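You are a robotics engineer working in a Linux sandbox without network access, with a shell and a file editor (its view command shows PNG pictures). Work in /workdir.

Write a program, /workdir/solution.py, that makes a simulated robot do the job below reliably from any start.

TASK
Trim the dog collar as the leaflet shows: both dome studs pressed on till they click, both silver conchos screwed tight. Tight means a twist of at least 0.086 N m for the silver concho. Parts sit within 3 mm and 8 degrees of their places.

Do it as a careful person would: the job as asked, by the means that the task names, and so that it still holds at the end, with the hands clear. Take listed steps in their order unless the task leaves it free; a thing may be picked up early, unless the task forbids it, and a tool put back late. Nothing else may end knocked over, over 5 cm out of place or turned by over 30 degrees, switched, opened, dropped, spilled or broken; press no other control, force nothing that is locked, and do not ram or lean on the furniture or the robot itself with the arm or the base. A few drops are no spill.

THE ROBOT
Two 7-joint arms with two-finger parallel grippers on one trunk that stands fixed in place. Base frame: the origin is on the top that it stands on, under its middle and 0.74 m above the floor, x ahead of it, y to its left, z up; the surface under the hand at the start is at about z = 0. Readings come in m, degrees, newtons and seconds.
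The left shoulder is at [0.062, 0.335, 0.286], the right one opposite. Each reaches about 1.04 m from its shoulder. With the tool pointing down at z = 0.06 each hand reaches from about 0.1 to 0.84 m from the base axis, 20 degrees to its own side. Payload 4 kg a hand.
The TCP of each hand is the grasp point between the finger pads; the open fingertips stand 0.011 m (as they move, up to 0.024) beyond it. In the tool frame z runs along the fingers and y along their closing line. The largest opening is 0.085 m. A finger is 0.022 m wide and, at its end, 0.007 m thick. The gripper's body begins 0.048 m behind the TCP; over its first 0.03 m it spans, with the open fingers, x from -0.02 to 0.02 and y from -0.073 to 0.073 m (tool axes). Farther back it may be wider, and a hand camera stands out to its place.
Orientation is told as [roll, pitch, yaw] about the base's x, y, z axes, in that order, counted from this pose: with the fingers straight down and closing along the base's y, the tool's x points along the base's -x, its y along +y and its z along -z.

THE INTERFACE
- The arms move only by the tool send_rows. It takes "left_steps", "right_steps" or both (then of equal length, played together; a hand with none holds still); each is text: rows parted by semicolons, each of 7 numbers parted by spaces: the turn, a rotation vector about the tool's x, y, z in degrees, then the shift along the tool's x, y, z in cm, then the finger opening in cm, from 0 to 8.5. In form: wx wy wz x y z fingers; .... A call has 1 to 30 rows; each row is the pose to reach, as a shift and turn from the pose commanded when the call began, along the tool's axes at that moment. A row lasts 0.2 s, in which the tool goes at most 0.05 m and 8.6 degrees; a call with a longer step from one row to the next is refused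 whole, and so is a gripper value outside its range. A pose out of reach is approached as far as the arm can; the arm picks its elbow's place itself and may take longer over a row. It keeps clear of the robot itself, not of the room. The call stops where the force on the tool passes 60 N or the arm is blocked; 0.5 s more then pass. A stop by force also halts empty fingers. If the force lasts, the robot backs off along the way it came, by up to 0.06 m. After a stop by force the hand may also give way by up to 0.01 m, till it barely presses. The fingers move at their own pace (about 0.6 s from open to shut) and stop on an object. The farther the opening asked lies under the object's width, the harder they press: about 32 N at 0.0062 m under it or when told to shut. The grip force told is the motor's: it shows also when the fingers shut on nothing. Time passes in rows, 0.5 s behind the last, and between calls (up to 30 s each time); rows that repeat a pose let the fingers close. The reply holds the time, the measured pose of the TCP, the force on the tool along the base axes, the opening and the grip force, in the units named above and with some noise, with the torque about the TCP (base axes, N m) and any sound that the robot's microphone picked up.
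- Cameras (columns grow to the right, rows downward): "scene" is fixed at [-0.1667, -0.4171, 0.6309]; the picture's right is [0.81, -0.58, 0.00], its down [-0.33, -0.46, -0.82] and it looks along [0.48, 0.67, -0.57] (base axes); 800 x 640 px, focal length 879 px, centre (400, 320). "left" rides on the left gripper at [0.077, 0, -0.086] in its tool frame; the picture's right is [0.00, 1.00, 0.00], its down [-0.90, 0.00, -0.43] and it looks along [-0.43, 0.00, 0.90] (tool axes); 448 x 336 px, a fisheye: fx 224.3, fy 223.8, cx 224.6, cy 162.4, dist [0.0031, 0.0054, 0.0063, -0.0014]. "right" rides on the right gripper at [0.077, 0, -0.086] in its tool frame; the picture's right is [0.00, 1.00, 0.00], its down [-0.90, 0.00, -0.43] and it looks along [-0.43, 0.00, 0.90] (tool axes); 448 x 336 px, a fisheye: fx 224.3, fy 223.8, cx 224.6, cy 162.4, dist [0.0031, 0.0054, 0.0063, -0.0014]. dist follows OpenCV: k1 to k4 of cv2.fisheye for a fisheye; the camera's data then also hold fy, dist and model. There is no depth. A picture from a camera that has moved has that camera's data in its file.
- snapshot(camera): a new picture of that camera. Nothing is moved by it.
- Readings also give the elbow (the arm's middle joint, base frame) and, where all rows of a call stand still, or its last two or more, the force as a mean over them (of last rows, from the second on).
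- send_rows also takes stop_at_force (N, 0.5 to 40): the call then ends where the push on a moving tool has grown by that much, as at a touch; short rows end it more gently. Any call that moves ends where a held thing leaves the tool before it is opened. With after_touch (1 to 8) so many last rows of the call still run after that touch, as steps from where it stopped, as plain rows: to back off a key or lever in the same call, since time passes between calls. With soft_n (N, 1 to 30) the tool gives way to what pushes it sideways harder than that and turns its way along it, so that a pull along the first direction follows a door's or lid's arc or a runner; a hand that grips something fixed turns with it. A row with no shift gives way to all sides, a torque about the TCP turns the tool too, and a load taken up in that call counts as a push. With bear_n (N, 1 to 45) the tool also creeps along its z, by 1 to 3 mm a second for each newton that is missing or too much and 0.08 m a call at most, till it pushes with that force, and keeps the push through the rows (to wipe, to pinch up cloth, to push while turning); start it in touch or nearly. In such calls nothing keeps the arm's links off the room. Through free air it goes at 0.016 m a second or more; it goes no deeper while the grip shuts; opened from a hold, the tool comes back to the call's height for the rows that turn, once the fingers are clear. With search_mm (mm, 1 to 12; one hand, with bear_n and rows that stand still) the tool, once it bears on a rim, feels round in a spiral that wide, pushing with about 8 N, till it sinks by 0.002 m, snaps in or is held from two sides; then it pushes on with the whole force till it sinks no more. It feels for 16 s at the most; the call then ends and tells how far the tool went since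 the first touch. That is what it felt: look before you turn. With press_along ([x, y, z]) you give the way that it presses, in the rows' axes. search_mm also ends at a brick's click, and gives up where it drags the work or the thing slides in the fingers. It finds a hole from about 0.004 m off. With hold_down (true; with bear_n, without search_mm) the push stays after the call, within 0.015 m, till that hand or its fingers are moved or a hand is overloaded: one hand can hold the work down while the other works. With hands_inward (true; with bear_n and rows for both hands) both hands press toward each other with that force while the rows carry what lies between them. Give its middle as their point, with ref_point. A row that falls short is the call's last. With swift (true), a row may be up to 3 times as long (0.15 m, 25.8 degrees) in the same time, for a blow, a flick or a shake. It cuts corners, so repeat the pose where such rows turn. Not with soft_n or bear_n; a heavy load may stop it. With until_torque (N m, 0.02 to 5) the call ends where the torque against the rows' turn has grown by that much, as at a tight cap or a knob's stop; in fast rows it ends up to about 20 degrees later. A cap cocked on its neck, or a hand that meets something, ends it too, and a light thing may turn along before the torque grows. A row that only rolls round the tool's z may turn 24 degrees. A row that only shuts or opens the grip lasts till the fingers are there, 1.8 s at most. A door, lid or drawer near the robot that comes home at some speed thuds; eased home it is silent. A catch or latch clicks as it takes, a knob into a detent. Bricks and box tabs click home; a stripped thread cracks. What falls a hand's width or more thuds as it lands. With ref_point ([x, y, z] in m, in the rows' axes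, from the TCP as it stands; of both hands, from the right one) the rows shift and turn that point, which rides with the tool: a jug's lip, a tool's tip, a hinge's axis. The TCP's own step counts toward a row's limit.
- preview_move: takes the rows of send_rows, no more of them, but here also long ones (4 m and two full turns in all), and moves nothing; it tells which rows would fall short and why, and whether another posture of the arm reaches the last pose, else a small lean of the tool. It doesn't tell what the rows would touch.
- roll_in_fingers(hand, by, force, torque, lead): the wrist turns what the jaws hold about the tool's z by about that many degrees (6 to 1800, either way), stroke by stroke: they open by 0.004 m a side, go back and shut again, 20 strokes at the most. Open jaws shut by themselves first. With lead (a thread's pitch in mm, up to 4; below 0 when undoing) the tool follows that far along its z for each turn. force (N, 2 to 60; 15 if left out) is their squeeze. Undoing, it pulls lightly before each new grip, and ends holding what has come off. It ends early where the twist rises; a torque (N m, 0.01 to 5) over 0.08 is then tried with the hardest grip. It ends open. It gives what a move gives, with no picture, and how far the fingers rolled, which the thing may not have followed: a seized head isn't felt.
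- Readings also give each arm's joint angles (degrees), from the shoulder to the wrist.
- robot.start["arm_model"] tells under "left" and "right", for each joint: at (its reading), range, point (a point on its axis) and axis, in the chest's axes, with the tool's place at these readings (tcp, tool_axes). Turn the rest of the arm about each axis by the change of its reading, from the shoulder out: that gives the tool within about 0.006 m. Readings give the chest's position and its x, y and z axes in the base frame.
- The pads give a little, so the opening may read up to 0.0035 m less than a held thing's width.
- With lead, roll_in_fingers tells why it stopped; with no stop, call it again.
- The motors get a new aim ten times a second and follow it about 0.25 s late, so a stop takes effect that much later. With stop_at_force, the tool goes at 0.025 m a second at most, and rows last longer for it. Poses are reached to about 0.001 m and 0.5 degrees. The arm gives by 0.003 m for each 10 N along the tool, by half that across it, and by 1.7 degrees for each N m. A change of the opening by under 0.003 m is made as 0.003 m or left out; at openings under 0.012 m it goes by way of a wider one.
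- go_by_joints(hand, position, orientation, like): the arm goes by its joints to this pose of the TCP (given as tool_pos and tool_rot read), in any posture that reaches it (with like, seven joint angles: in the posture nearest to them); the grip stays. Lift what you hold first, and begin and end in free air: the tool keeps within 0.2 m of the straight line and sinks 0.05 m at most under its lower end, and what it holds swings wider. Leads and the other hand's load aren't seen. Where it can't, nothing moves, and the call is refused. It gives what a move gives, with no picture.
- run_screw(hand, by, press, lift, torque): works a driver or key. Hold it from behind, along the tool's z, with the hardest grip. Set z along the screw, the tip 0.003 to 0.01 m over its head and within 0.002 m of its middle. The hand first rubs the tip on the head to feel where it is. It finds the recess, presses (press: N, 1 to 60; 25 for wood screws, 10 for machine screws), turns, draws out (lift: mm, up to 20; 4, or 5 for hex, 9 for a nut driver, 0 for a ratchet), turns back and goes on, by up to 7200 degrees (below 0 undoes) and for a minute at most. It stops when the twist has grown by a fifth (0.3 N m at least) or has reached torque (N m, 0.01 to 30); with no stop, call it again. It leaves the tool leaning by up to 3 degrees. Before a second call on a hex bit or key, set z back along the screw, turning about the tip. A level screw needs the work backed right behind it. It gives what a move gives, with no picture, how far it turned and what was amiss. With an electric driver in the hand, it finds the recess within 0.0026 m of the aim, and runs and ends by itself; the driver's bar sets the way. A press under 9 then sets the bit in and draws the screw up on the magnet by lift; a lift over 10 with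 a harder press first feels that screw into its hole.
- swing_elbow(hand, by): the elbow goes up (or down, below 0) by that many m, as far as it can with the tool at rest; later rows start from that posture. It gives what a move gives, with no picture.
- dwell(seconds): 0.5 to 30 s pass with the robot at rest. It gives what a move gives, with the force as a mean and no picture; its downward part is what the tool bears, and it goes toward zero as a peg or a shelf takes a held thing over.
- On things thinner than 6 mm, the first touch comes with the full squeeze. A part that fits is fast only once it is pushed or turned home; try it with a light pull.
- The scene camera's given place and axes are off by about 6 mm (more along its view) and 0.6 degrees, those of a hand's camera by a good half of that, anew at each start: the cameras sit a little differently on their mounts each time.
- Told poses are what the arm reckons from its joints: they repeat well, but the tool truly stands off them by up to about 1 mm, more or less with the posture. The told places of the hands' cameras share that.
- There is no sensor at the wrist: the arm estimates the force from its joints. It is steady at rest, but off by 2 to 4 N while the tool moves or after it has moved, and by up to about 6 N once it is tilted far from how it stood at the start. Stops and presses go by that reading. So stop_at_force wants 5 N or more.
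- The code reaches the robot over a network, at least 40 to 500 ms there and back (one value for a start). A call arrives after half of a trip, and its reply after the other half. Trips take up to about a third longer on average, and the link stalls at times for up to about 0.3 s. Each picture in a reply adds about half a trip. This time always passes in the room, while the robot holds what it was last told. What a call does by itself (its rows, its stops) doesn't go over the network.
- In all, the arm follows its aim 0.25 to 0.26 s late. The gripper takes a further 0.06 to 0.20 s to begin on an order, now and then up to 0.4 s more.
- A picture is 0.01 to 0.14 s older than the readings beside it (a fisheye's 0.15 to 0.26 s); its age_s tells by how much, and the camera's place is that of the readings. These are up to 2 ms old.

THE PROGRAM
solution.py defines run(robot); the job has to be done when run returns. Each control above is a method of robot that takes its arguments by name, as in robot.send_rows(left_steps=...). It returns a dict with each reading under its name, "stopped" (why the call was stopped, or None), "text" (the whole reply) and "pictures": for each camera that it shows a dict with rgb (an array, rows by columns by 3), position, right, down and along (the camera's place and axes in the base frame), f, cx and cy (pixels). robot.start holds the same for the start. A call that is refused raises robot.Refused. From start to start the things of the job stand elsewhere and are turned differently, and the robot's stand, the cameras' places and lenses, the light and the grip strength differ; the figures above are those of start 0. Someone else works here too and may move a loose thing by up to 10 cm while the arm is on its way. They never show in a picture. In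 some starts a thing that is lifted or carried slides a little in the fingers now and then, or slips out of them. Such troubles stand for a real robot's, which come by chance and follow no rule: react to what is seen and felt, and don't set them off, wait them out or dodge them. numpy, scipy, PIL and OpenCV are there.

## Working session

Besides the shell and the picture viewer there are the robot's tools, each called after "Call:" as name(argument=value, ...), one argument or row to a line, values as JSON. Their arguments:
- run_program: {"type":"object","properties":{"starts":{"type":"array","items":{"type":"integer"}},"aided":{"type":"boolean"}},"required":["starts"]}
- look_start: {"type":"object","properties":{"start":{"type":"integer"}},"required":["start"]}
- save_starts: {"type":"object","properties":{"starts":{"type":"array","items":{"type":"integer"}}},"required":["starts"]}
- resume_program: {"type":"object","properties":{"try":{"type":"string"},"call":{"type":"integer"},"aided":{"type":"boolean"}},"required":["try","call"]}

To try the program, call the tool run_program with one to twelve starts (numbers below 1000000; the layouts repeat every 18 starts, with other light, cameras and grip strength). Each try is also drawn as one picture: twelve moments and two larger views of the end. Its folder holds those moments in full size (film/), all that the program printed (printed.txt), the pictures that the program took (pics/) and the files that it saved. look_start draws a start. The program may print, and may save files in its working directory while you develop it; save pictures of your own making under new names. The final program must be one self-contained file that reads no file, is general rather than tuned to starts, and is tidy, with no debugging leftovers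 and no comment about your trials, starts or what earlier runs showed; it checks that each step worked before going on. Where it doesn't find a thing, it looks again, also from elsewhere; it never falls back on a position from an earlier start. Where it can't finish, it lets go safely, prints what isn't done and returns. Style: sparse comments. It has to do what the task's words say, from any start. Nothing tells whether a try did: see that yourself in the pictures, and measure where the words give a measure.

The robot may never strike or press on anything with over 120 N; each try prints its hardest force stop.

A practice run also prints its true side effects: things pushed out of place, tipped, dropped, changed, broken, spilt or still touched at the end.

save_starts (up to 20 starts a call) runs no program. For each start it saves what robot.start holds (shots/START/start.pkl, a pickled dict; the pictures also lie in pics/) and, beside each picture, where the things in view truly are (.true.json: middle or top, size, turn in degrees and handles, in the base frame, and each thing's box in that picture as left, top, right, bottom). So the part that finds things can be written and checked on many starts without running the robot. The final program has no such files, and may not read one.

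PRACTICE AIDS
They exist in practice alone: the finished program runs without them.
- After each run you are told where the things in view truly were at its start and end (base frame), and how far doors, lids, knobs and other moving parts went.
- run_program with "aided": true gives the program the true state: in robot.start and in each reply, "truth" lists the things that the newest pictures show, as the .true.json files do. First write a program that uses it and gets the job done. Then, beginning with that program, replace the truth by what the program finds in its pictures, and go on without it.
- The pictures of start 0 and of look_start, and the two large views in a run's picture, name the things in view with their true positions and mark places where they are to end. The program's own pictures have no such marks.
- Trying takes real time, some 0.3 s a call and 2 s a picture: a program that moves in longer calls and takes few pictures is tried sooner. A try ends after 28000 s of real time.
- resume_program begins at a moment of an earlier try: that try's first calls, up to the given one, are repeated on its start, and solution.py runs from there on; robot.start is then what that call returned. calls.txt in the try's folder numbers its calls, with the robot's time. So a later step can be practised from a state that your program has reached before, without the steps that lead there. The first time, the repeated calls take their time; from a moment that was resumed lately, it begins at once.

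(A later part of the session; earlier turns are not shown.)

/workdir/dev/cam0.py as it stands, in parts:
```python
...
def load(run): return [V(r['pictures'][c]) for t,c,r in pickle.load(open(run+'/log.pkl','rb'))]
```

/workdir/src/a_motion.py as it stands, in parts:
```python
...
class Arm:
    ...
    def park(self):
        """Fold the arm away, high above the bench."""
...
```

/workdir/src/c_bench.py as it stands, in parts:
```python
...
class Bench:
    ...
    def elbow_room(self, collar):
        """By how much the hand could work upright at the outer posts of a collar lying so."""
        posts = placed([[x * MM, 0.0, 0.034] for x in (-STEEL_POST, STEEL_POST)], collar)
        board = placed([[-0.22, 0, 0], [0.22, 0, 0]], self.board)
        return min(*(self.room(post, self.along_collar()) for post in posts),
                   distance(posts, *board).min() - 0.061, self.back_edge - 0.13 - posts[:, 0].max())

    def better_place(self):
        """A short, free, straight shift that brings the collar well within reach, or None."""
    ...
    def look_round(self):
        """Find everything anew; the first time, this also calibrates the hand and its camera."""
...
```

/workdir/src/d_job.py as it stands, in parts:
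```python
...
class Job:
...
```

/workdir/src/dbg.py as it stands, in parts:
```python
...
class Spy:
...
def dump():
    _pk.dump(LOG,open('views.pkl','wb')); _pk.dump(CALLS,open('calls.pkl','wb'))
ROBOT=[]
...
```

Call:
run_program(
  starts=[324,325,326,327,328,329,330,331,332,333,334,335],
)

```text
start 324: the program ran to its end; ended at 804 s after 433 calls; force stops 0; side effects: none; picture: runs/047_start324/film.png
truly, at the start (base frame, m): dog collar middle [0.193, 0.177, 0.006], turned 99.0 degrees; brass plate middle [0.385, 0.069, 0.018], turned -91.0 degrees; leather rosette middle [0.388, 0.264, 0.019], turned -91.0 degrees; leather rosette middle [0.383, -0.064, 0.019], turned -91.0 degrees; silver concho middle [0.387, 0.199, 0.022], turned 89.0 degrees; dome stud middle [0.386, 0.146, 0.022], turned 89.0 degrees; silver concho middle [0.382, -0.126, 0.022], turned 89.0 degrees; dome stud middle [0.383, -0.008, 0.022], turned 89.0 degrees; peg board middle [0.385, 0.071, 0.01], turned -91.0 degrees; collar leaflet middle [0.571, 0.16, 0.133], turned -90.0 degrees; maul head middle [0.42, -0.295, 0.031], turned -90.0 degrees; leather ring middle [0.33, -0.24, 0.006], turned -90.0 degrees; leather ring middle [0.26, -0.24, 0.006], turned -90.0 degrees; leather ring middle [0.33, -0.31, 0.006], turned -90.0 degrees; leather ring middle [0.26, -0.31, 0.006], turned -90.0 degrees
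truly, at the end (base frame, m): dog collar middle [0.202, 0.178, 0.006], turned 91.0 degrees; brass plate middle [0.202, 0.182, 0.006], turned 91.0 degrees; leather rosette middle [0.201, 0.258, 0.006], turned -90.0 degrees; leather rosette middle [0.203, 0.106, 0.006], turned -94.0 degrees; silver concho middle [0.201, 0.258, 0.014], turned 180.0 degrees; dome stud middle [0.202, 0.209, 0.013], turned 90.0 degrees; silver concho middle [0.203, 0.106, 0.014], turned -179.0 degrees; dome stud middle [0.202, 0.155, 0.013], turned 92.0 degrees; peg board middle [0.385, 0.071, 0.01], turned -91.0 degrees; collar leaflet middle [0.571, 0.16, 0.133], turned -90.0 degrees; leather ring middle [0.26, -0.24, 0.006], turned -90.0 degrees; leather ring middle [0.33, -0.24, 0.006], turned -90.0 degrees
The collar is trimmed.

start 325: the program ran to its end; ended at 1280 s after 630 calls; force stops 0; side effects: none; picture: runs/047_start325/film.png
truly, at the start (base frame, m): dog collar middle [0.181, 0.339, 0.006], turned 90.0 degrees; brass plate middle [0.257, 0.29, 0.018], turned -90.0 degrees; leather rosette middle [0.258, 0.485, 0.019], turned -90.0 degrees; leather rosette middle [0.256, 0.157, 0.019], turned -90.0 degrees; silver concho middle [0.257, 0.42, 0.022], turned 90.0 degrees; dome stud middle [0.257, 0.367, 0.022], turned 90.0 degrees; silver concho middle [0.256, 0.095, 0.022], turned 90.0 degrees; dome stud middle [0.257, 0.213, 0.022], turned 90.0 degrees; collar leaflet middle [0.422, 0.262, 0.133], turned -84.0 degrees; maul head middle [0.27, -0.095, 0.031], turned -90.0 degrees; peg board middle [0.257, 0.293, 0.01], turned -90.0 degrees; leather ring middle [0.18, -0.04, 0.006], turned -90.0 degrees; maul leaflet middle [0.469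, -0.25, 0.133], turned -90.0 degrees; leather ring middle [0.18, -0.11, 0.006], turned -90.0 degrees; leather ring middle [0.11, -0.04, 0.006], turned -90.0 degrees
truly, at the end (base frame, m): dog collar middle [0.192, 0.217, 0.006], turned 88.0 degrees; brass plate middle [0.192, 0.221, 0.006], turned 88.0 degrees; leather rosette middle [0.194, 0.297, 0.006], turned -86.0 degrees; leather rosette middle [0.19, 0.144, 0.006], turned -92.0 degrees; silver concho middle [0.194, 0.297, 0.014], turned 177.0 degrees; dome stud middle [0.192, 0.248, 0.013], turned 88.0 degrees; silver concho middle [0.189, 0.145, 0.014], turned 179.0 degrees; dome stud middle [0.191, 0.194, 0.013], turned 88.0 degrees; peg board middle [0.256, 0.293, 0.01], turned -90.0 degrees; leather ring middle [0.18, -0.04, 0.006], turned -90.0 degrees; collar leaflet middle [0.422, 0.262, 0.133], turned -84.0 degrees; leather ring middle [0.11, -0.04, 0.006], turned -90.0 degrees; maul head middle [0.27, -0.095, 0.031], turned -90.0 degrees; leather ring middle [0.18, -0.11, 0.006], turned -90.0 degrees
Looking again: there is no room to work on the collar
Looking again: there is no room to work on the collar
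Looking again: there is no room to work on the collar
Looking again: there is no room to work on the collar
Looking again: there is no room to work on the collar
Looking again: there is no room to work on the collar
Looking again: there is no room to work on the collar
Looking again: there is no room to work on the collar
Looking again: there is no room to work on the collar
Looking again: there is no room to work on the collar
The collar is trimmed.

start 326: the program ran to its end; ended at 866 s after 397 calls; force stops 0; side effects: none; picture: runs/047_start326/film.png
truly, at the start (base frame, m): dog collar middle [0.192, 0.2, 0.006], turned 92.0 degrees; brass plate middle [0.305, 0.078, 0.018], turned -90.0 degrees; leather rosette middle [0.305, 0.273, 0.019], turned -90.0 degrees; leather rosette middle [0.305, -0.055, 0.019], turned -90.0 degrees; silver concho middle [0.305, 0.208, 0.022], turned 90.0 degrees; dome stud middle [0.305, 0.155, 0.022], turned 90.0 degrees; silver concho middle [0.305, -0.117, 0.022], turned 90.0 degrees; dome stud middle [0.305, 0.001, 0.022], turned 90.0 degrees; collar leaflet middle [0.462, 0.093, 0.133], turned -92.0 degrees; peg board middle [0.305, 0.08, 0.01], turned -90.0 degrees
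truly, at the end (base frame, m): dog collar middle [0.203, 0.202, 0.006], turned 88.0 degrees; brass plate middle [0.203, 0.206, 0.006], turned 88.0 degrees; leather rosette middle [0.205, 0.281, 0.006], turned -93.0 degrees; leather rosette middle [0.202, 0.129, 0.006], turned -93.0 degrees; silver concho middle [0.205, 0.281, 0.014], turned -176.0 degrees; dome stud middle [0.204, 0.232, 0.013], turned 88.0 degrees; silver concho middle [0.201, 0.129, 0.014], turned 175.0 degrees; dome stud middle [0.203, 0.178, 0.013], turned 87.0 degrees; peg board middle [0.306, 0.08, 0.01], turned -90.0 degrees; collar leaflet middle [0.462, 0.093, 0.133], turned -92.0 degrees; leather ring middle [0.23, -0.24, 0.006], turned -90.0 degrees; leather ring middle [0.16, -0.24, 0.006], turned -90.0 degrees
The collar is trimmed.

start 327: the program ran to its end; ended at 902 s after 407 calls; force stops 0; side effects: none; picture: runs/047_start327/film.png
truly, at the start (base frame, m): dog collar middle [0.229, 0.06, 0.006], turned -83.0 degrees; brass plate middle [0.406, 0.159, 0.018], turned -84.0 degrees; leather rosette middle [0.385, 0.353, 0.019], turned -84.0 degrees; leather rosette middle [0.421, 0.027, 0.019], turned -84.0 degrees; silver concho middle [0.392, 0.289, 0.022], turned 96.0 degrees; dome stud middle [0.398, 0.236, 0.022], turned 96.0 degrees; silver concho middle [0.428, -0.034, 0.022], turned 96.0 degrees; dome stud middle [0.415, 0.083, 0.022], turned 96.0 degrees; collar leaflet middle [0.602, 0.078, 0.133], turned -91.0 degrees; peg board middle [0.406, 0.162, 0.01], turned -84.0 degrees; leather ring middle [0.33, -0.24, 0.006], turned -90.0 degrees; leather ring middle [0.26, -0.24, 0.006], turned -90.0 degrees; maul head middle [0.42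, -0.295, 0.031], turned -90.0 degrees; leather ring middle [0.33, -0.31, 0.006], turned -90.0 degrees
truly, at the end (base frame, m): dog collar middle [0.238, 0.064, 0.006], turned -84.0 degrees; brass plate middle [0.238, 0.061, 0.006], turned -83.0 degrees; leather rosette middle [0.23, 0.137, 0.006], turned -86.0 degrees; leather rosette middle [0.246, -0.015, 0.006], turned -79.0 degrees; silver concho middle [0.23, 0.136, 0.014], turned -176.0 degrees; dome stud middle [0.235, 0.088, 0.013], turned 97.0 degrees; silver concho middle [0.246, -0.015, 0.014], turned -175.0 degrees; dome stud middle [0.241, 0.034, 0.013], turned 95.0 degrees; peg board middle [0.407, 0.162, 0.01], turned -84.0 degrees; collar leaflet middle [0.602, 0.078, 0.133], turned -91.0 degrees; leather ring middle [0.26, -0.24, 0.006], turned -90.0 degrees; leather ring middle [0.33, -0.24, 0.006], turned -90.0 degrees
The collar is trimmed.

start 328: the program ran to its end; ended at 883 s after 399 calls; force stops 0; side effects: none; picture: runs/047_start328/film.png
truly, at the start (base frame, m): dog collar middle [0.221, 0.136, 0.006], turned 104.0 degrees; brass plate middle [0.405, 0.047, 0.018], turned -87.0 degrees; leather rosette middle [0.393, 0.242, 0.019], turned -87.0 degrees; leather rosette middle [0.413, -0.085, 0.019], turned -87.0 degrees; silver concho middle [0.397, 0.177, 0.022], turned 93.0 degrees; dome stud middle [0.4, 0.124, 0.022], turned 93.0 degrees; silver concho middle [0.417, -0.147, 0.022], turned 93.0 degrees; dome stud middle [0.41, -0.029, 0.022], turned 93.0 degrees; peg board middle [0.405, 0.05, 0.01], turned -87.0 degrees; collar leaflet middle [0.602, 0.026, 0.133], turned -98.0 degrees; leather ring middle [0.33, -0.24, 0.006], turned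 -90.0 degrees; maul head middle [0.42, -0.295, 0.031], turned -90.0 degrees; leather ring middle [0.26, -0.24, 0.006], turned -90.0 degrees; leather ring middle [0.33, -0.31, 0.006], turned -90.0 degrees; leather ring middle [0.26, -0.31, 0.006], turned -90.0 degrees
truly, at the end (base frame, m): dog collar middle [0.229, 0.139, 0.006], turned 97.0 degrees; brass plate middle [0.229, 0.142, 0.006], turned 97.0 degrees; leather rosette middle [0.219, 0.217, 0.006], turned -83.0 degrees; leather rosette middle [0.238, 0.066, 0.006], turned -84.0 degrees; silver concho middle [0.219, 0.217, 0.014], turned -169.0 degrees; dome stud middle [0.225, 0.169, 0.013], turned 97.0 degrees; silver concho middle [0.238, 0.067, 0.014], turned -174.0 degrees; dome stud middle [0.232, 0.115, 0.013], turned 96.0 degrees; peg board middle [0.405, 0.05, 0.01], turned -87.0 degrees; leather ring middle [0.26, -0.24, 0.006], turned -90.0 degrees; leather ring middle [0.33, -0.24, 0.006], turned -90.0 degrees; collar leaflet middle [0.602, 0.026, 0.133], turned -98.0 degrees; leather ring middle [0.26, -0.31, 0.006], turned -90.0 degrees; leather ring middle [0.33, -0.31, 0.006], turned -90.0 degrees; maul head middle [0.42, -0.295, 0.031], turned -90.0 degrees
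The collar is trimmed.

start 329: the program ran to its end; ended at 820 s after 419 calls; force stops 0; side effects: none; picture: runs/047_start329/film.png
truly, at the start (base frame, m): dog collar middle [0.255, 0.13, 0.006], turned -96.0 degrees; brass plate middle [0.371, 0.086, 0.018], turned -90.0 degrees; leather rosette middle [0.372, 0.281, 0.019], turned -90.0 degrees; leather rosette middle [0.371, -0.047, 0.019], turned -90.0 degrees; silver concho middle [0.372, 0.216, 0.022], turned 90.0 degrees; dome stud middle [0.371, 0.163, 0.022], turned 90.0 degrees; silver concho middle [0.371, -0.109, 0.022], turned 90.0 degrees; dome stud middle [0.371, 0.009, 0.022], turned 90.0 degrees; collar leaflet middle [0.558, 0.023, 0.133], turned -88.0 degrees; peg board middle [0.371, 0.088, 0.01], turned -90.0 degrees; leather ring middle [0.33, -0.24, 0.006], turned -90.0 degrees; leather ring middle [0.26, -0.24, 0.006], turned -90.0 degrees; maul head middle [0.42, -0.295, 0.031], turned -90.0 degrees; leather ring middle [0.33, -0.31, 0.006], turned -90.0 degrees; leather ring middle [0.26, -0.31, 0.006], turned -90.0 degrees
truly, at the end (base frame, m): dog collar middle [0.258, 0.132, 0.006], turned -100.0 degrees; brass plate middle [0.258, 0.128, 0.006], turned -100.0 degrees; leather rosette middle [0.271, 0.203, 0.006], turned -98.0 degrees; leather rosette middle [0.245, 0.053, 0.006], turned -100.0 degrees; silver concho middle [0.27, 0.203, 0.014], turned 171.0 degrees; dome stud middle [0.262, 0.155, 0.013], turned 80.0 degrees; silver concho middle [0.245, 0.053, 0.014], turned 159.0 degrees; dome stud middle [0.253, 0.102, 0.013], turned 80.0 degrees; peg board middle [0.372, 0.088, 0.01], turned -90.0 degrees; collar leaflet middle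 [0.558, 0.023, 0.133], turned -88.0 degrees
The collar is trimmed.

start 330: the program ran to its end; ended at 858 s after 497 calls; force stops 0; side effects: none; picture: runs/047_start330/film.png
truly, at the start (base frame, m): dog collar middle [0.258, 0.116, 0.006], turned 100.0 degrees; brass plate middle [0.405, 0.077, 0.018], turned -90.0 degrees; leather rosette middle [0.405, 0.272, 0.019], turned -90.0 degrees; leather rosette middle [0.405, -0.056, 0.019], turned -90.0 degrees; silver concho middle [0.405, 0.207, 0.022], turned 90.0 degrees; dome stud middle [0.405, 0.154, 0.022], turned 90.0 degrees; silver concho middle [0.405, -0.118, 0.022], turned 90.0 degrees; dome stud middle [0.405, 0.0, 0.022], turned 90.0 degrees; collar leaflet middle [0.589, 0.017, 0.133], turned -98.0 degrees; peg board middle [0.405, 0.079, 0.01], turned -90.0 degrees; maul head middle [0.42, -0.295, 0.031], turned -90.0 degrees; leather ring middle [0.33, -0.24, 0.006], turned -90.0 degrees; leather ring middle [0.26, -0.24, 0.006], turned -90.0 degrees; leather ring middle [0.33, -0.31, 0.006], turned -90.0 degrees; leather ring middle [0.26, -0.31, 0.006], turned -90.0 degrees
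truly, at the end (base frame, m): dog collar middle [0.251, 0.122, 0.006], turned 100.0 degrees; brass plate middle [0.251, 0.125, 0.006], turned 100.0 degrees; leather rosette middle [0.237, 0.2, 0.006], turned -80.0 degrees; leather rosette middle [0.265, 0.05, 0.006], turned -80.0 degrees; silver concho middle [0.237, 0.2, 0.014], turned -170.0 degrees; dome stud middle [0.246, 0.152, 0.013], turned 100.0 degrees; silver concho middle [0.264, 0.05, 0.014], turned -166.0 degrees; dome stud middle [0.256, 0.098, 0.013], turned 24.0 degrees; peg board middle [0.404, 0.08, 0.01], turned -90.0 degrees; collar leaflet middle [0.589, 0.017, 0.133], turned -98.0 degrees; leather ring middle [0.26, -0.24, 0.006], turned -90.0 degrees; leather ring middle [0.33, -0.24, 0.006], turned -90.0 degrees; leather ring middle [0.26, -0.31, 0.006], turned -90.0 degrees; leather ring middle [0.33, -0.31, 0.006], turned -90.0 degrees; maul head middle [0.42, -0.295, 0.031], turned -90.0 degrees
Looking again: the right arm fell short (stopped in row 7 (right hand): the held thing left the tool; the commanded pose is now the measured one)
The collar is trimmed.

start 331: the program ran to its end; ended at 744 s after 400 calls; force stops 0; side effects: none; picture: runs/047_start331/film.png
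truly, at the start (base frame, m): dog collar middle [0.238, 0.106, 0.006], turned 98.0 degrees; brass plate middle [0.347, 0.17, 0.018], turned -93.0 degrees; leather rosette middle [0.357, 0.365, 0.019], turned -93.0 degrees; leather rosette middle [0.341, 0.037, 0.019], turned -93.0 degrees; silver concho middle [0.354, 0.3, 0.022], turned 87.0 degrees; dome stud middle [0.351, 0.247, 0.022], turned 87.0 degrees; silver concho middle [0.338, -0.025, 0.022], turned 87.0 degrees; dome stud middle [0.343, 0.093, 0.022], turned 87.0 degrees; peg board middle [0.347, 0.172, 0.01], turned -93.0 degrees; collar leaflet middle [0.594, -0.013, 0.133], turned -89.0 degrees; leather ring middle [0.33, -0.24, 0.006], turned -90.0 degrees; leather ring middle [0.26, -0.24, 0.006], turned -90.0 degrees; maul head middle [0.42, -0.295, 0.031], turned -90.0 degrees
truly, at the end (base frame, m): dog collar middle [0.244, 0.105, 0.006], turned 96.0 degrees; brass plate middle [0.244, 0.109, 0.006], turned 96.0 degrees; leather rosette middle [0.237, 0.185, 0.006], turned -87.0 degrees; leather rosette middle [0.252, 0.033, 0.006], turned -86.0 degrees; silver concho middle [0.236, 0.184, 0.014], turned -172.0 degrees; dome stud middle [0.241, 0.136, 0.013], turned 96.0 degrees; silver concho middle [0.252, 0.033, 0.014], turned -162.0 degrees; dome stud middle [0.247, 0.082, 0.013], turned 96.0 degrees; peg board middle [0.347, 0.172, 0.01], turned -93.0 degrees; leather ring middle [0.26, -0.24, 0.006], turned -90.0 degrees; leather ring middle [0.33, -0.24, 0.006], turned -90.0 degrees; collar leaflet middle [0.594, -0.013, 0.133], turned -89.0 degrees; leather ring middle [0.26, -0.31, 0.006], turned -90.0 degrees; leather ring middle [0.33, -0.31, 0.006], turned -90.0 degrees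; maul head middle [0.42, -0.295, 0.031], turned -90.0 degrees
The collar is trimmed.

start 332: the program ran to its end; ended at 800 s after 410 calls; force stops 0; side effects: none; picture: runs/047_start332/film.png
truly, at the start (base frame, m): dog collar middle [0.22, 0.062, 0.006], turned 124.0 degrees; brass plate middle [0.405, 0.077, 0.018], turned -90.0 degrees; leather rosette middle [0.405, 0.272, 0.019], turned -90.0 degrees; leather rosette middle [0.405, -0.056, 0.019], turned -90.0 degrees; silver concho middle [0.405, 0.207, 0.022], turned 90.0 degrees; dome stud middle [0.405, 0.154, 0.022], turned 90.0 degrees; silver concho middle [0.405, -0.118, 0.022], turned 90.0 degrees; dome stud middle [0.405, 0.0, 0.022], turned 90.0 degrees; collar leaflet middle [0.562, 0.159, 0.133], turned -89.0 degrees; maul head middle [0.42, -0.295, 0.031], turned -90.0 degrees; peg board middle [0.405, 0.079, 0.01], turned -90.0 degrees; leather ring middle [0.33, -0.24, 0.006], turned -90.0 degrees; leather ring middle [0.26, -0.24, 0.006], turned -90.0 degrees; leather ring middle [0.33, -0.31, 0.006], turned -90.0 degrees; leather ring middle [0.26, -0.31, 0.006], turned -90.0 degrees
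truly, at the end (base frame, m): dog collar middle [0.218, 0.065, 0.006], turned 124.0 degrees; brass plate middle [0.217, 0.068, 0.006], turned 124.0 degrees; leather rosette middle [0.173, 0.131, 0.006], turned -56.0 degrees; leather rosette middle [0.259, 0.005, 0.006], turned -55.0 degrees; silver concho middle [0.173, 0.131, 0.014], turned -162.0 degrees; dome stud middle [0.201, 0.09, 0.013], turned 124.0 degrees; silver concho middle [0.259, 0.005, 0.014], turned -143.0 degrees; dome stud middle [0.231, 0.046, 0.013], turned 125.0 degrees; peg board middle [0.405, 0.079, 0.01], turned -90.0 degrees; leather ring middle [0.26, -0.24, 0.006], turned -90.0 degrees; leather ring middle [0.33, -0.24, 0.006], turned -90.0 degrees; collar leaflet middle [0.562, 0.159, 0.133], turned -89.0 degrees; leather ring middle [0.26, -0.31, 0.006], turned -90.0 degrees; leather ring middle [0.33, -0.31, 0.006], turned -90.0 degrees; maul head middle [0.42, -0.295, 0.031], turned -90.0 degrees
The collar is trimmed.

start 333: the program ran to its end; ended at 836 s after 429 calls; force stops 0; side effects: none; picture: runs/047_start333/film.png
truly, at the start (base frame, m): dog collar middle [0.191, 0.037, 0.006], turned -112.0 degrees; brass plate middle [0.376, 0.077, 0.018], turned -92.0 degrees; leather rosette middle [0.382, 0.272, 0.019], turned -92.0 degrees; leather rosette middle [0.373, -0.056, 0.019], turned -92.0 degrees; silver concho middle [0.38, 0.207, 0.022], turned 88.0 degrees; dome stud middle [0.379, 0.154, 0.022], turned 88.0 degrees; silver concho middle [0.371, -0.118, 0.022], turned 88.0 degrees; dome stud middle [0.374, 0.0, 0.022], turned 88.0 degrees; collar leaflet middle [0.571, 0.018, 0.133], turned -90.0 degrees; peg board middle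 [0.376, 0.08, 0.01], turned -92.0 degrees; maul head middle [0.42, -0.295, 0.031], turned -90.0 degrees; leather ring middle [0.33, -0.24, 0.006], turned -90.0 degrees; leather ring middle [0.26, -0.24, 0.006], turned -90.0 degrees; leather ring middle [0.33, -0.31, 0.006], turned -90.0 degrees; leather ring middle [0.26, -0.31, 0.006], turned -90.0 degrees
truly, at the end (base frame, m): dog collar middle [0.197, 0.04, 0.006], turned -112.0 degrees; brass plate middle [0.196, 0.037, 0.006], turned -112.0 degrees; leather rosette middle [0.225, 0.107, 0.006], turned -113.0 degrees; leather rosette middle [0.167, -0.034, 0.006], turned -109.0 degrees; silver concho middle [0.225, 0.107, 0.014], turned 146.0 degrees; dome stud middle [0.206, 0.062, 0.013], turned 80.0 degrees; silver concho middle [0.167, -0.034, 0.014], turned 161.0 degrees; dome stud middle [0.186, 0.012, 0.013], turned 78.0 degrees; peg board middle [0.377, 0.08, 0.01], turned -92.0 degrees; collar leaflet middle [0.571, 0.018, 0.133], turned -90.0 degrees; leather ring middle [0.26, -0.24, 0.006], turned -90.0 degrees; leather ring middle [0.33, -0.24, 0.006], turned -90.0 degrees
Looking again: stopped in row 3 (right hand): the held thing left the tool; the commanded pose is now the measured one
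The collar is trimmed.

start 334: the program ran to its end; ended at 943 s after 451 calls; force stops 0; side effects: none; picture: runs/047_start334/film.png
truly, at the start (base frame, m): dog collar middle [0.237, 0.083, 0.006], turned -73.0 degrees; brass plate middle [0.376, 0.191, 0.018], turned -91.0 degrees; leather rosette middle [0.379, 0.386, 0.019], turned -91.0 degrees; leather rosette middle [0.374, 0.058, 0.019], turned -91.0 degrees; silver concho middle [0.378, 0.321, 0.022], turned 89.0 degrees; dome stud middle [0.377, 0.268, 0.022], turned 89.0 degrees; silver concho middle [0.373, -0.004, 0.022], turned 89.0 degrees; dome stud middle [0.375, 0.114, 0.022], turned 89.0 degrees; collar leaflet middle [0.559, 0.205, 0.133], turned -92.0 degrees; peg board middle [0.376, 0.194, 0.01], turned -91.0 degrees; leather ring middle [0.33, -0.24, 0.006], turned -90.0 degrees; leather ring middle [0.26, -0.24, 0.006], turned -90.0 degrees; maul head middle [0.42, -0.295, 0.031], turned -90.0 degrees; leather ring middle [0.33, -0.31, 0.006], turned -90.0 degrees
truly, at the end (base frame, m): dog collar middle [0.239, 0.089, 0.006], turned -76.0 degrees; brass plate middle [0.239, 0.086, 0.006], turned -76.0 degrees; leather rosette middle [0.221, 0.159, 0.006], turned -76.0 degrees; leather rosette middle [0.258, 0.011, 0.006], turned -73.0 degrees; silver concho middle [0.221, 0.159, 0.014], turned -167.0 degrees; dome stud middle [0.233, 0.111, 0.013], turned 105.0 degrees; silver concho middle [0.258, 0.011, 0.014], turned -166.0 degrees; dome stud middle [0.246, 0.059, 0.013], turned 104.0 degrees; peg board middle [0.376, 0.194, 0.01], turned -91.0 degrees; collar leaflet middle [0.559, 0.205, 0.133], turned -92.0 degrees; leather ring middle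 [0.26, -0.24, 0.006], turned -90.0 degrees
Looking again: the collar is not as it was
The collar is trimmed.

start 335: the program ran to its end; ended at 924 s after 403 calls; force stops 0; side effects: none; picture: runs/047_start335/film.png
truly, at the start (base frame, m): dog collar middle [0.289, 0.07, 0.006], turned 79.0 degrees; brass plate middle [0.408, 0.053, 0.018], turned -90.0 degrees; leather rosette middle [0.408, 0.248, 0.019], turned -90.0 degrees; leather rosette middle [0.408, -0.08, 0.019], turned -90.0 degrees; silver concho middle [0.408, 0.183, 0.022], turned 90.0 degrees; dome stud middle [0.408, 0.13, 0.022], turned 90.0 degrees; silver concho middle [0.408, -0.142, 0.022], turned 90.0 degrees; dome stud middle [0.408, -0.024, 0.022], turned 90.0 degrees; collar leaflet middle [0.585, 0.145, 0.133], turned -82.0 degrees; peg board middle [0.408, 0.056, 0.01], turned -90.0 degrees; leather ring middle [0.33, -0.24, 0.006], turned -90.0 degrees; maul head middle [0.42, -0.295, 0.031], turned -90.0 degrees; leather ring middle [0.26, -0.24, 0.006], turned -90.0 degrees; leather ring middle [0.33, -0.31, 0.006], turned -90.0 degrees; leather ring middle [0.26, -0.31, 0.006], turned -90.0 degrees
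truly, at the end (base frame, m): dog collar middle [0.29, 0.072, 0.006], turned 81.0 degrees; brass plate middle [0.291, 0.076, 0.006], turned 81.0 degrees; leather rosette middle [0.303, 0.151, 0.006], turned -79.0 degrees; leather rosette middle [0.279, 0.0, 0.006], turned -103.0 degrees; silver concho middle [0.302, 0.151, 0.014], turned 176.0 degrees; dome stud middle [0.295, 0.102, 0.013], turned 81.0 degrees; silver concho middle [0.279, 0.001, 0.014], turned 167.0 degrees; dome stud middle [0.286, 0.049, 0.013], turned 81.0 degrees; peg board middle [0.408, 0.056, 0.01], turned -90.0 degrees; leather ring middle [0.26, -0.24, 0.006], turned -90.0 degrees; leather ring middle [0.33, -0.24, 0.006], turned -90.0 degrees; collar leaflet middle [0.585, 0.145, 0.133], turned -82.0 degrees; leather ring middle [0.26, -0.31, 0.006], turned -90.0 degrees; maul head middle [0.42, -0.295, 0.031], turned -90.0 degrees; leather ring middle [0.33, -0.31, 0.006], turned -90.0 degrees
The collar is trimmed.
```

```bash
cd /workdir && grep -v stroke runs/046_start317/notes.txt | cut -c1-200 | sed -n 1,200p | grep -i -A8 'rosette' | head -70; grep stroke runs/046_start317/notes.txt | cut -c1-120 | awk 'NR%4==1'
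```

```text
#28 v9 t56 place -0.19 rosette [0.0, 0.0, 0.91, 0.0]
#28 v9 t56 place -0.13 concho [0.0, 0.0, 0.0, 0.55]
#28 v9 t56 place -0.0745 stud [0.08, 0.9, 0.0, -0.0]
#28 v9 t56 place 0.0025 plate [0.99, 0.0, 0.0, -0.0]
#28 v9 t56 place 0.0795 stud [0.07, 0.89, 0.0, 0.0]
#28 v9 t56 place 0.14 rosette [0.0, 0.0, 0.91, 0.0]
#28 v9 t56 place 0.20 concho [0.0, 0.0, 0.0, 1.49]
#30 v10 t62 part plate 0.0101 [0.59] [286.3 67.9 4.6 60.7] [-2.94 -6.24 0 -18.2]
#30 v10 t62 aim 0.0000 0.99 {'strap': 0.92, ('post', -27.0): 1.0, ('post', 27.0): 1.0} [0.62 0.3 0 0.05]
#33 v11 t69 part plate 0.95 [1.0] [407.1 54.1 17.0 -89.9] [-0.5 -0.4 0 0.01]
#36 v12 t72 hover 90.06 0.0000 22.00 0.0000 False 1.00 [0.07 1.1]
#42 v12 t80 grip [0.28 0.17 21.8] 0.0221 33.00 [0.11 0.32 0.09]
#47 v13 t89 over 0.85 0.38 TRUE[0.39 -0.08 0.4] y79 tilt0
#47 v13 t89 unmoved 0.93 [-0.42 0.08 -0.09 -0.1]
--
#140 v25 t239 part rosette 0.0000 [0.0] [238.6 83.6 4.5 79.0] [-66.0 -66.0 0 0]
#140 v25 t239 aim 76.00 0.99 {'strap': 0.97, ('post', 76.0): 1.0} [-0.1 0.68 0 0]
#142 v26 t242 part rosette 0.90 [1.0] [407.3 249.9 17.0 -90.0] [-0.11 0.42 0 0]
#145 v27 t245 hover -90.08 0.0000 36.00 0.0000 False 1.00 [-0.34 0.35]
#151 v27 t254 grip [-0.33 0.06 20.0] 0.0364 33.00 [-0.02 0.3 -0.57]
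#155 v28 t259 over 0.88 -0.12 TRUE[-1.3 -0.02 -0.2] y-101 tilt0
#155 v28 t259 unmoved 1.00 [0.01 -0 -0.02 0.01]
#160 v28 t269 probe rosette [0.07 0.01] depth 2.70 [0.3 1.5 0.8] ['heard: snap']
#166 v29 t279 part rosette 0.93 [1.0] [304.7 149.9 4.5 79.0] [0.22 -0.36 0 0]
#166 v29 t279 aim 76.00 0.99 {'strap': 0.96, ('rosette', 76.0): 1.0} [0.1 -0.34 0 -0.04]
#169 v29 t285 home rosette 0.0083
#170 v29 t288 FITTED rosette 76.00 TRUE[0.35 -0.91 5] y-87 tilt0
#172 v30 t290 part rosette 0.0000 [0.0] [209.4 -65.3 4.5 78.9] [-66.0 -66.0 0 0]
#172 v30 t290 aim -76.00 0.97 {'strap': 0.91, ('post', -76.0): 1.0} [0.56 0.57 0 0.03]
#174 v31 t293 part rosette 0.89 [1.0] [407.7 -78.0 17.0 -90.0] [0.03 0.53 0 0]
#177 v32 t296 hover -90.01 0.0000 36.00 0.0000 False 1.00 [0.1 -0.13]
#183 v32 t305 grip [-0.29 -0.11 20.7] 0.0364 32.90 [0.07 0.29 0.13]
#187 v33 t310 over 0.95 -0.78 TRUE[-1.07 0.33 0] y-101 tilt0
#187 v33 t310 unmoved 0.90 [-0.59 0.12 0.36 -0.01]
#190 v33 t316 probe rosette [0.11 0.02] depth 3.70 [0.1 0.7 0.8] ['heard: snap']
#196 v34 t325 part rosette 0.92 [1.0] [276.0 0.94 4.5 79.0] [-0.02 -0.36 0 0]
#196 v34 t325 aim -76.00 0.96 {'strap': 0.88, ('rosette', -76.0): 1.0} [-0.11 -0.42 0 0]
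#199 v34 t331 home rosette -0.19
#200 v34 t334 FITTED rosette -76.00 TRUE[0.06 -0.89 5] y-101 tilt0
#202 v35 t336 part concho 0.0194 [0.52] [300.8 152.9 8.5 79.0] [-4.22 2.85 0 0]
#202 v35 t336 aim 76.00 0.99 {'strap': 0.96, ('rosette', 76.0): 1.0} [-0.19 0.19 0 -0.05]
#204 v36 t338 part concho 0.75 [0.89] [407.0 184.9 17.0 -90.0] [-0.44 0.42 0 0]
#207 v37 t341 hover -89.95 0.0000 22.50 0.0001 False 0.95 [-0.16 -1.4]
#213 v37 t350 grip [0.51 0.04 25.1] 0.0227 33.10 [-0.04 -0.51 -0.08]
#217 v38 t355 over 0.77 -0.92 TRUE[-1.81 0.08 0.31] y79 tilt0
#217 v38 t355 unmoved 0.99 [0.02 -0 -0.02 0.08]
#222 v38 t364 probe concho [-0.17 0.24] depth 0.30 [-0.9 -0.7 6.4] ['heard: snap']
#227 v39 t373 part concho 0.97 [1.0] [304.6 149.7 8.5 78.9] [-0.32 -0.55 0 0]
#227 v39 t373 aim 76.00 0.99 {'strap': 0.97, ('rosette', 76.0): 1.0} [-0.4 -0.68 0 0.05]
#298 v39 t552 screwed [0.2, 0.07, 0.2, 0.03] -0.75
#299 v39 t555 FITTED concho 76.00 TRUE[0.54 0.42 8] y172 tilt0
#301 v40 t558 part concho 0.0349 [0.48] [271.5 -0.93 8.5 79.0] [-3.89 -1.32 0 0]
#301 v40 t558 aim -76.00 0.96 {'strap': 0.88, ('rosette', -76.0): 1.0} [0.29 1.13 0 0.13]
#303 v41 t560 part concho 0.67 [0.91] [408.5 -139.8 17.0 -90.0] [0.71 0.69 0 0]
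#306 v42 t564 hover -89.95 0.0000 22.50 0.0001 False 0.95 [-0.45 -2.76]
#312 v42 t572 grip [-0.11 -0.1 24.8] 0.0227 32.70 [0.14 0.02 -0.28]
#316 v43 t577 over 0.82 0.98 TRUE[-1.36 -0.13 0.4] y80 tilt0
#316 v43 t577 unmoved 0.94 [-0.06 0.01 0.5 0.01]
#319 v43 t583 probe concho [-0.15 -0.13] depth 0.50 [-2.2 -1.2 7.2] ['heard: snap']
#324 v44 t591 part concho 0.93 [1.0] [275.4 0.76 8.5 79.1] [-0.37 -0.73 0 0]
#324 v44 t591 aim -76.00 0.96 {'strap': 0.86, ('rosette', -76.0): 0.98} [-0.44 -0.48 0 -0.03]
#398 v44 t779 screwed [0.28, 0.12, 0.11, 0.04] -0.53
#399 v44 t782 FITTED concho -76.00 TRUE[0.67 0.98 8] y161 tilt0
#234 v39 t387 stroke 0.00 120 g19 F7 TRUE[0.54 -0.58 12.0] y-41 tilt0 1] y79 tilt0 False
#246 v39 t419 stroke -0.01 120 g19 F6 TRUE[0.54 -0.58 11.0] y-161 tilt0 1] y79 tilt0 False
#258 v39 t453 stroke 0.00 120 g19 F6 TRUE[1.54 0.42 10.0] y78 tilt0 1] y79 tilt0 False
#270 v39 t485 stroke 0.01 120 g19 F7 TRUE[0.54 0.42 9] y-41 tilt0 1] y79 tilt0 False
#282 v39 t518 stroke -0.01 120 g19 F6 TRUE[0.54 0.42 9] y-161 tilt0 1] y79 tilt0 False
#294 v39 t544 stroke 0.03 24 g19 F7 TRUE[0.54 0.42 8] y172 tilt0 1] y79 tilt0 False
#340 v44 t631 stroke 0.09 120 g18 F9 TRUE[0.67 4.98 12.0] y-47 tilt0 1] y79 tilt0 False
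#352 v44 t665 stroke 0.05 120 g20 F6 TRUE[5.67 1.98 11.0] y-167 tilt0 1] y74 tilt0 False
#364 v44 t698 stroke -0.01 120 g19 F7 TRUE[0.67 0.98 10.0] y73 tilt0 1] y73 tilt0 False
#376 v44 t730 stroke 0.03 120 g20 F7 TRUE[-0.33 -0.02 9] y-47 tilt0 1] y73 tilt0 False
#388 v44 t756 stroke 0.12 23 g22 F8 TRUE[0.67 -0.02 8] y164 tilt0 1] y72 tilt0 False
```

View /workdir/runs/047_start325/film.png

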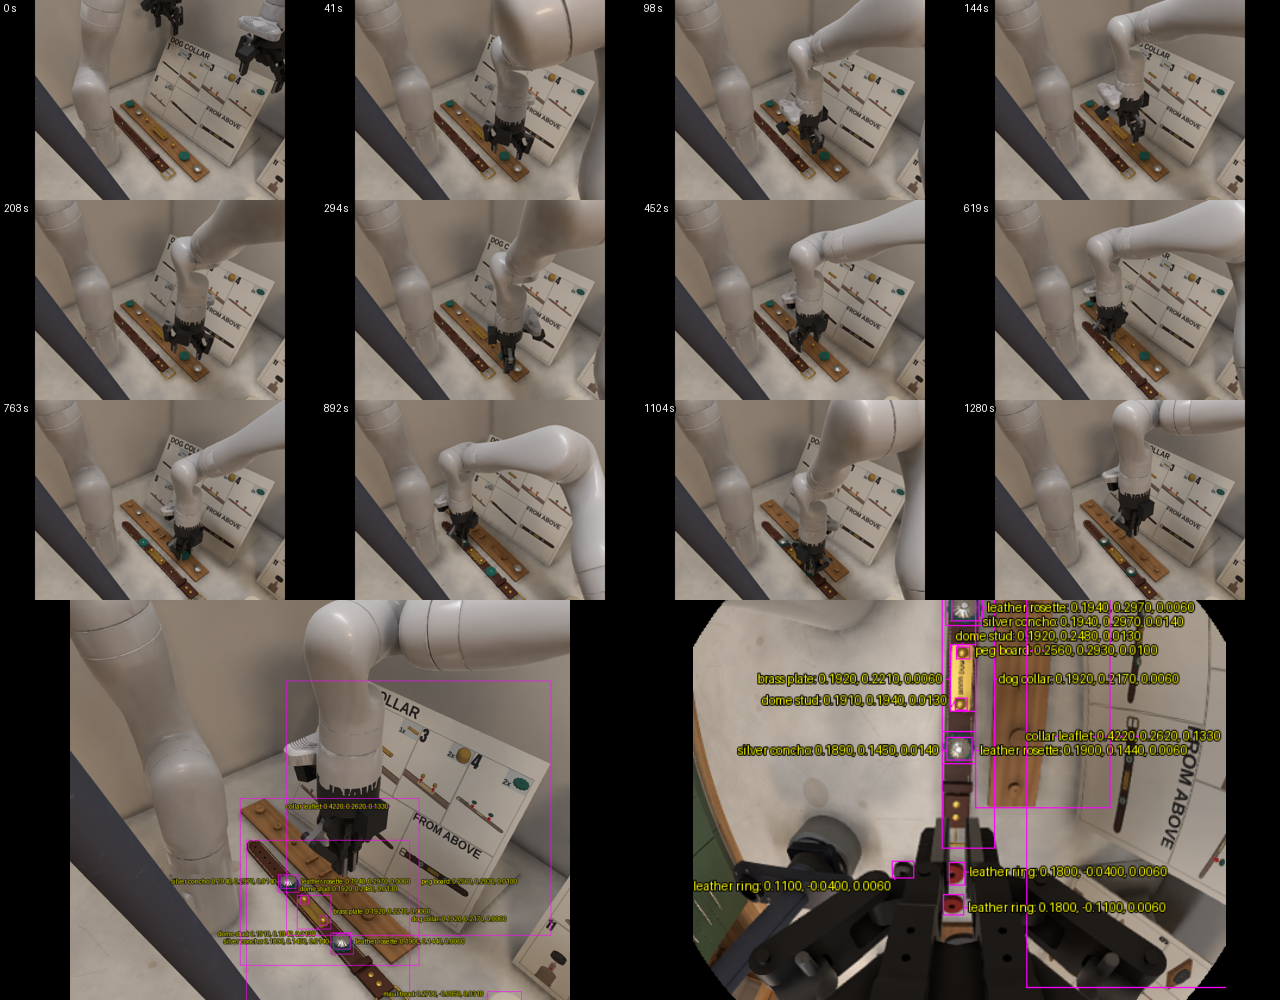

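```bash
cd /workdir && python3 - <<'E'
import pickle,numpy as np
C=pickle.load(open('runs/046_start317/calls.pkl','rb'))
for n,name,tag,kw,r in C:
    if 155<=n<=172:
        T=[(t['yaw'],t['tilt'],t['centre']) for t in r.get('truth') or [] if 'rosette' in t['name'] and t['centre'][1]>0.1]
        print(n,name[:4],np.round(np.array(r['right_tool_pos'])*1e3,1) if 'right_tool_pos' in r else '',r.get('right_tool_rot'),r.get('right_force'),r.get('right_gripper_width'),T)
E
grep -h 'FITTED rosette\|over .*y-\?[0-9]* tilt' runs/046_*/notes.txt | grep -B1 'FITTED rosette' | grep -v '^--' | sed 's/.*\] y//' | paste - - | head -20
```

```text
155 snap  None None None [(-101.0, 0, [0.304, 0.149, 0.037])]
156 send [304.4 150.9  39.1] [0.2, 0.1, -101.0] [0.9, 0.8, 1.0] 0.0353 [(-88.0, 0, [0.304, 0.149, 0.023])]
157 send [304.4 151.   34.8] [0.1, 0.1, -101.0] [0.3, 0.9, 2.3] 0.0353 [(-88.0, 0, [0.304, 0.149, 0.019])]
158 send [304.6 150.1  35. ] [0.1, 0.1, -101.0] [0.6, 1.7, 1.8] 0.0353 [(-88.0, 0, [0.305, 0.149, 0.019])]
159 send [304.6 150.7  34.6] [0.1, 0.1, -101.0] [-0.1, 0.9, 1.5] 0.0353 [(-88.0, 0, [0.305, 0.149, 0.019])]
160 send [304.7 150.8  29.9] [0.1, 0.1, -101.0] [0.3, 1.5, 0.8] 0.0353 [(-88.0, 0, [0.305, 0.149, 0.014])]
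161 send [304.8 150.8  24.6] [0.1, 0.1, -101.0] [1.8, 0.5, 1.2] 0.0353 [(-88.0, 0, [0.305, 0.149, 0.009])]
162 send [304.9 150.9  24.7] [0.1, 0.1, -101.0] [1.9, 0.5, 1.1] 0.042 [(-87.0, 0, [0.305, 0.149, 0.007])]
163 send [304.6 150.4  36.9] [0.1, 0.1, -101.0] [-0.2, 0.5, -0.7] 0.042 [(-87.0, 0, [0.305, 0.149, 0.007])]
164 send [304.3 150.9  92.4] [0.1, 0.1, -101.0] [-0.5, 0.1, -0.9] 0.042 [(-87.0, 0, [0.305, 0.149, 0.007])]
165 send [289.3  74.4  91.4] [0.1, 0.1, -101.0] [-0.2, 2.0, 1.5] 0.0599 [(-87.0, 0, [0.305, 0.149, 0.007])]
166 snap  None None None [(-87.0, 0, [0.305, 0.149, 0.007])]
167 send [304.9 150.3  90.6] [-0.2, -0.2, -101.1] [-0.1, 0.4, -0.1] 0.0129 [(-87.0, 0, [0.305, 0.149, 0.007])]
168 send [305.1 149.5  44.5] [-0.2, -0.2, -101.1] [0.7, 1.7, 1.1] 0.0129 [(-87.0, 0, [0.305, 0.149, 0.007])]
169 send [305.  150.   32.9] [-0.1, -0.1, -101.1] [-0.5, 1.0, 4.3] 0.0129 [(-87.0, 0, [0.305, 0.149, 0.006])]
170 send [305.3 150.   92.2] [-0.2, -0.1, -101.1] [0.1, 1.7, -0.1] 0.0129 [(-87.0, 0, [0.305, 0.149, 0.007])]
171 send [259.6 -74.9  91.5] [0.2, 0.1, -101.1] [0.6, 1.2, -0.6] 0.0599 [(-87.0, 0, [0.305, 0.149, 0.007])]
172 snap  None None None [(-87.0, 0, [0.305, 0.149, 0.007])]
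-88 tilt0	-87 tilt0
-87 tilt0	-87 tilt0
-80 tilt0	-80 tilt0
-80 tilt0	-80 tilt0
-82 tilt0	-82 tilt0
-82 tilt0	-82 tilt0
-101 tilt0	-87 tilt0
-101 tilt0	-101 tilt0
-88 tilt0	-88 tilt0
-89 tilt0	-88 tilt0
-106 tilt1	-106 tilt0
-105 tilt1	-105 tilt0
```

```bash
cd /workdir && cat test.sh && cat > src/t_x.py <<'E'

def run(robot):
    robot = Spy(robot); ROBOT.append(robot)
    job = Job(robot); b = job.bench
    job.idle.park()
    out = []
    for k in range(2):
        try:
            b.look_round()
        except Trouble as t:
            print(t); continue
        print(b.collar, b.board, b.back_edge, b.elbow_room(b.collar), b.better_place())
        out.append(dict(views=[v.__dict__ for v in b.views], collar=b.collar, board=b.board, back_edge=b.back_edge,
                        loose=[(p.kind.name, p.pose) for p in b.loose], sh=(job.arm.shoulder, job.idle.shoulder)))
    _pk.dump(out, open('bench.pkl', 'wb'))
    dump()
E
./test.sh t_x
```

```text
#!/bin/bash
cd /workdir; cat src/a_motion.py src/b_vision.py src/c_bench.py src/d_job.py src/dbg.py dev/model.py src/${1:-t_x}.py > solution.py; python3 -c "import ast;ast.parse(open('solution.py').read())"
```

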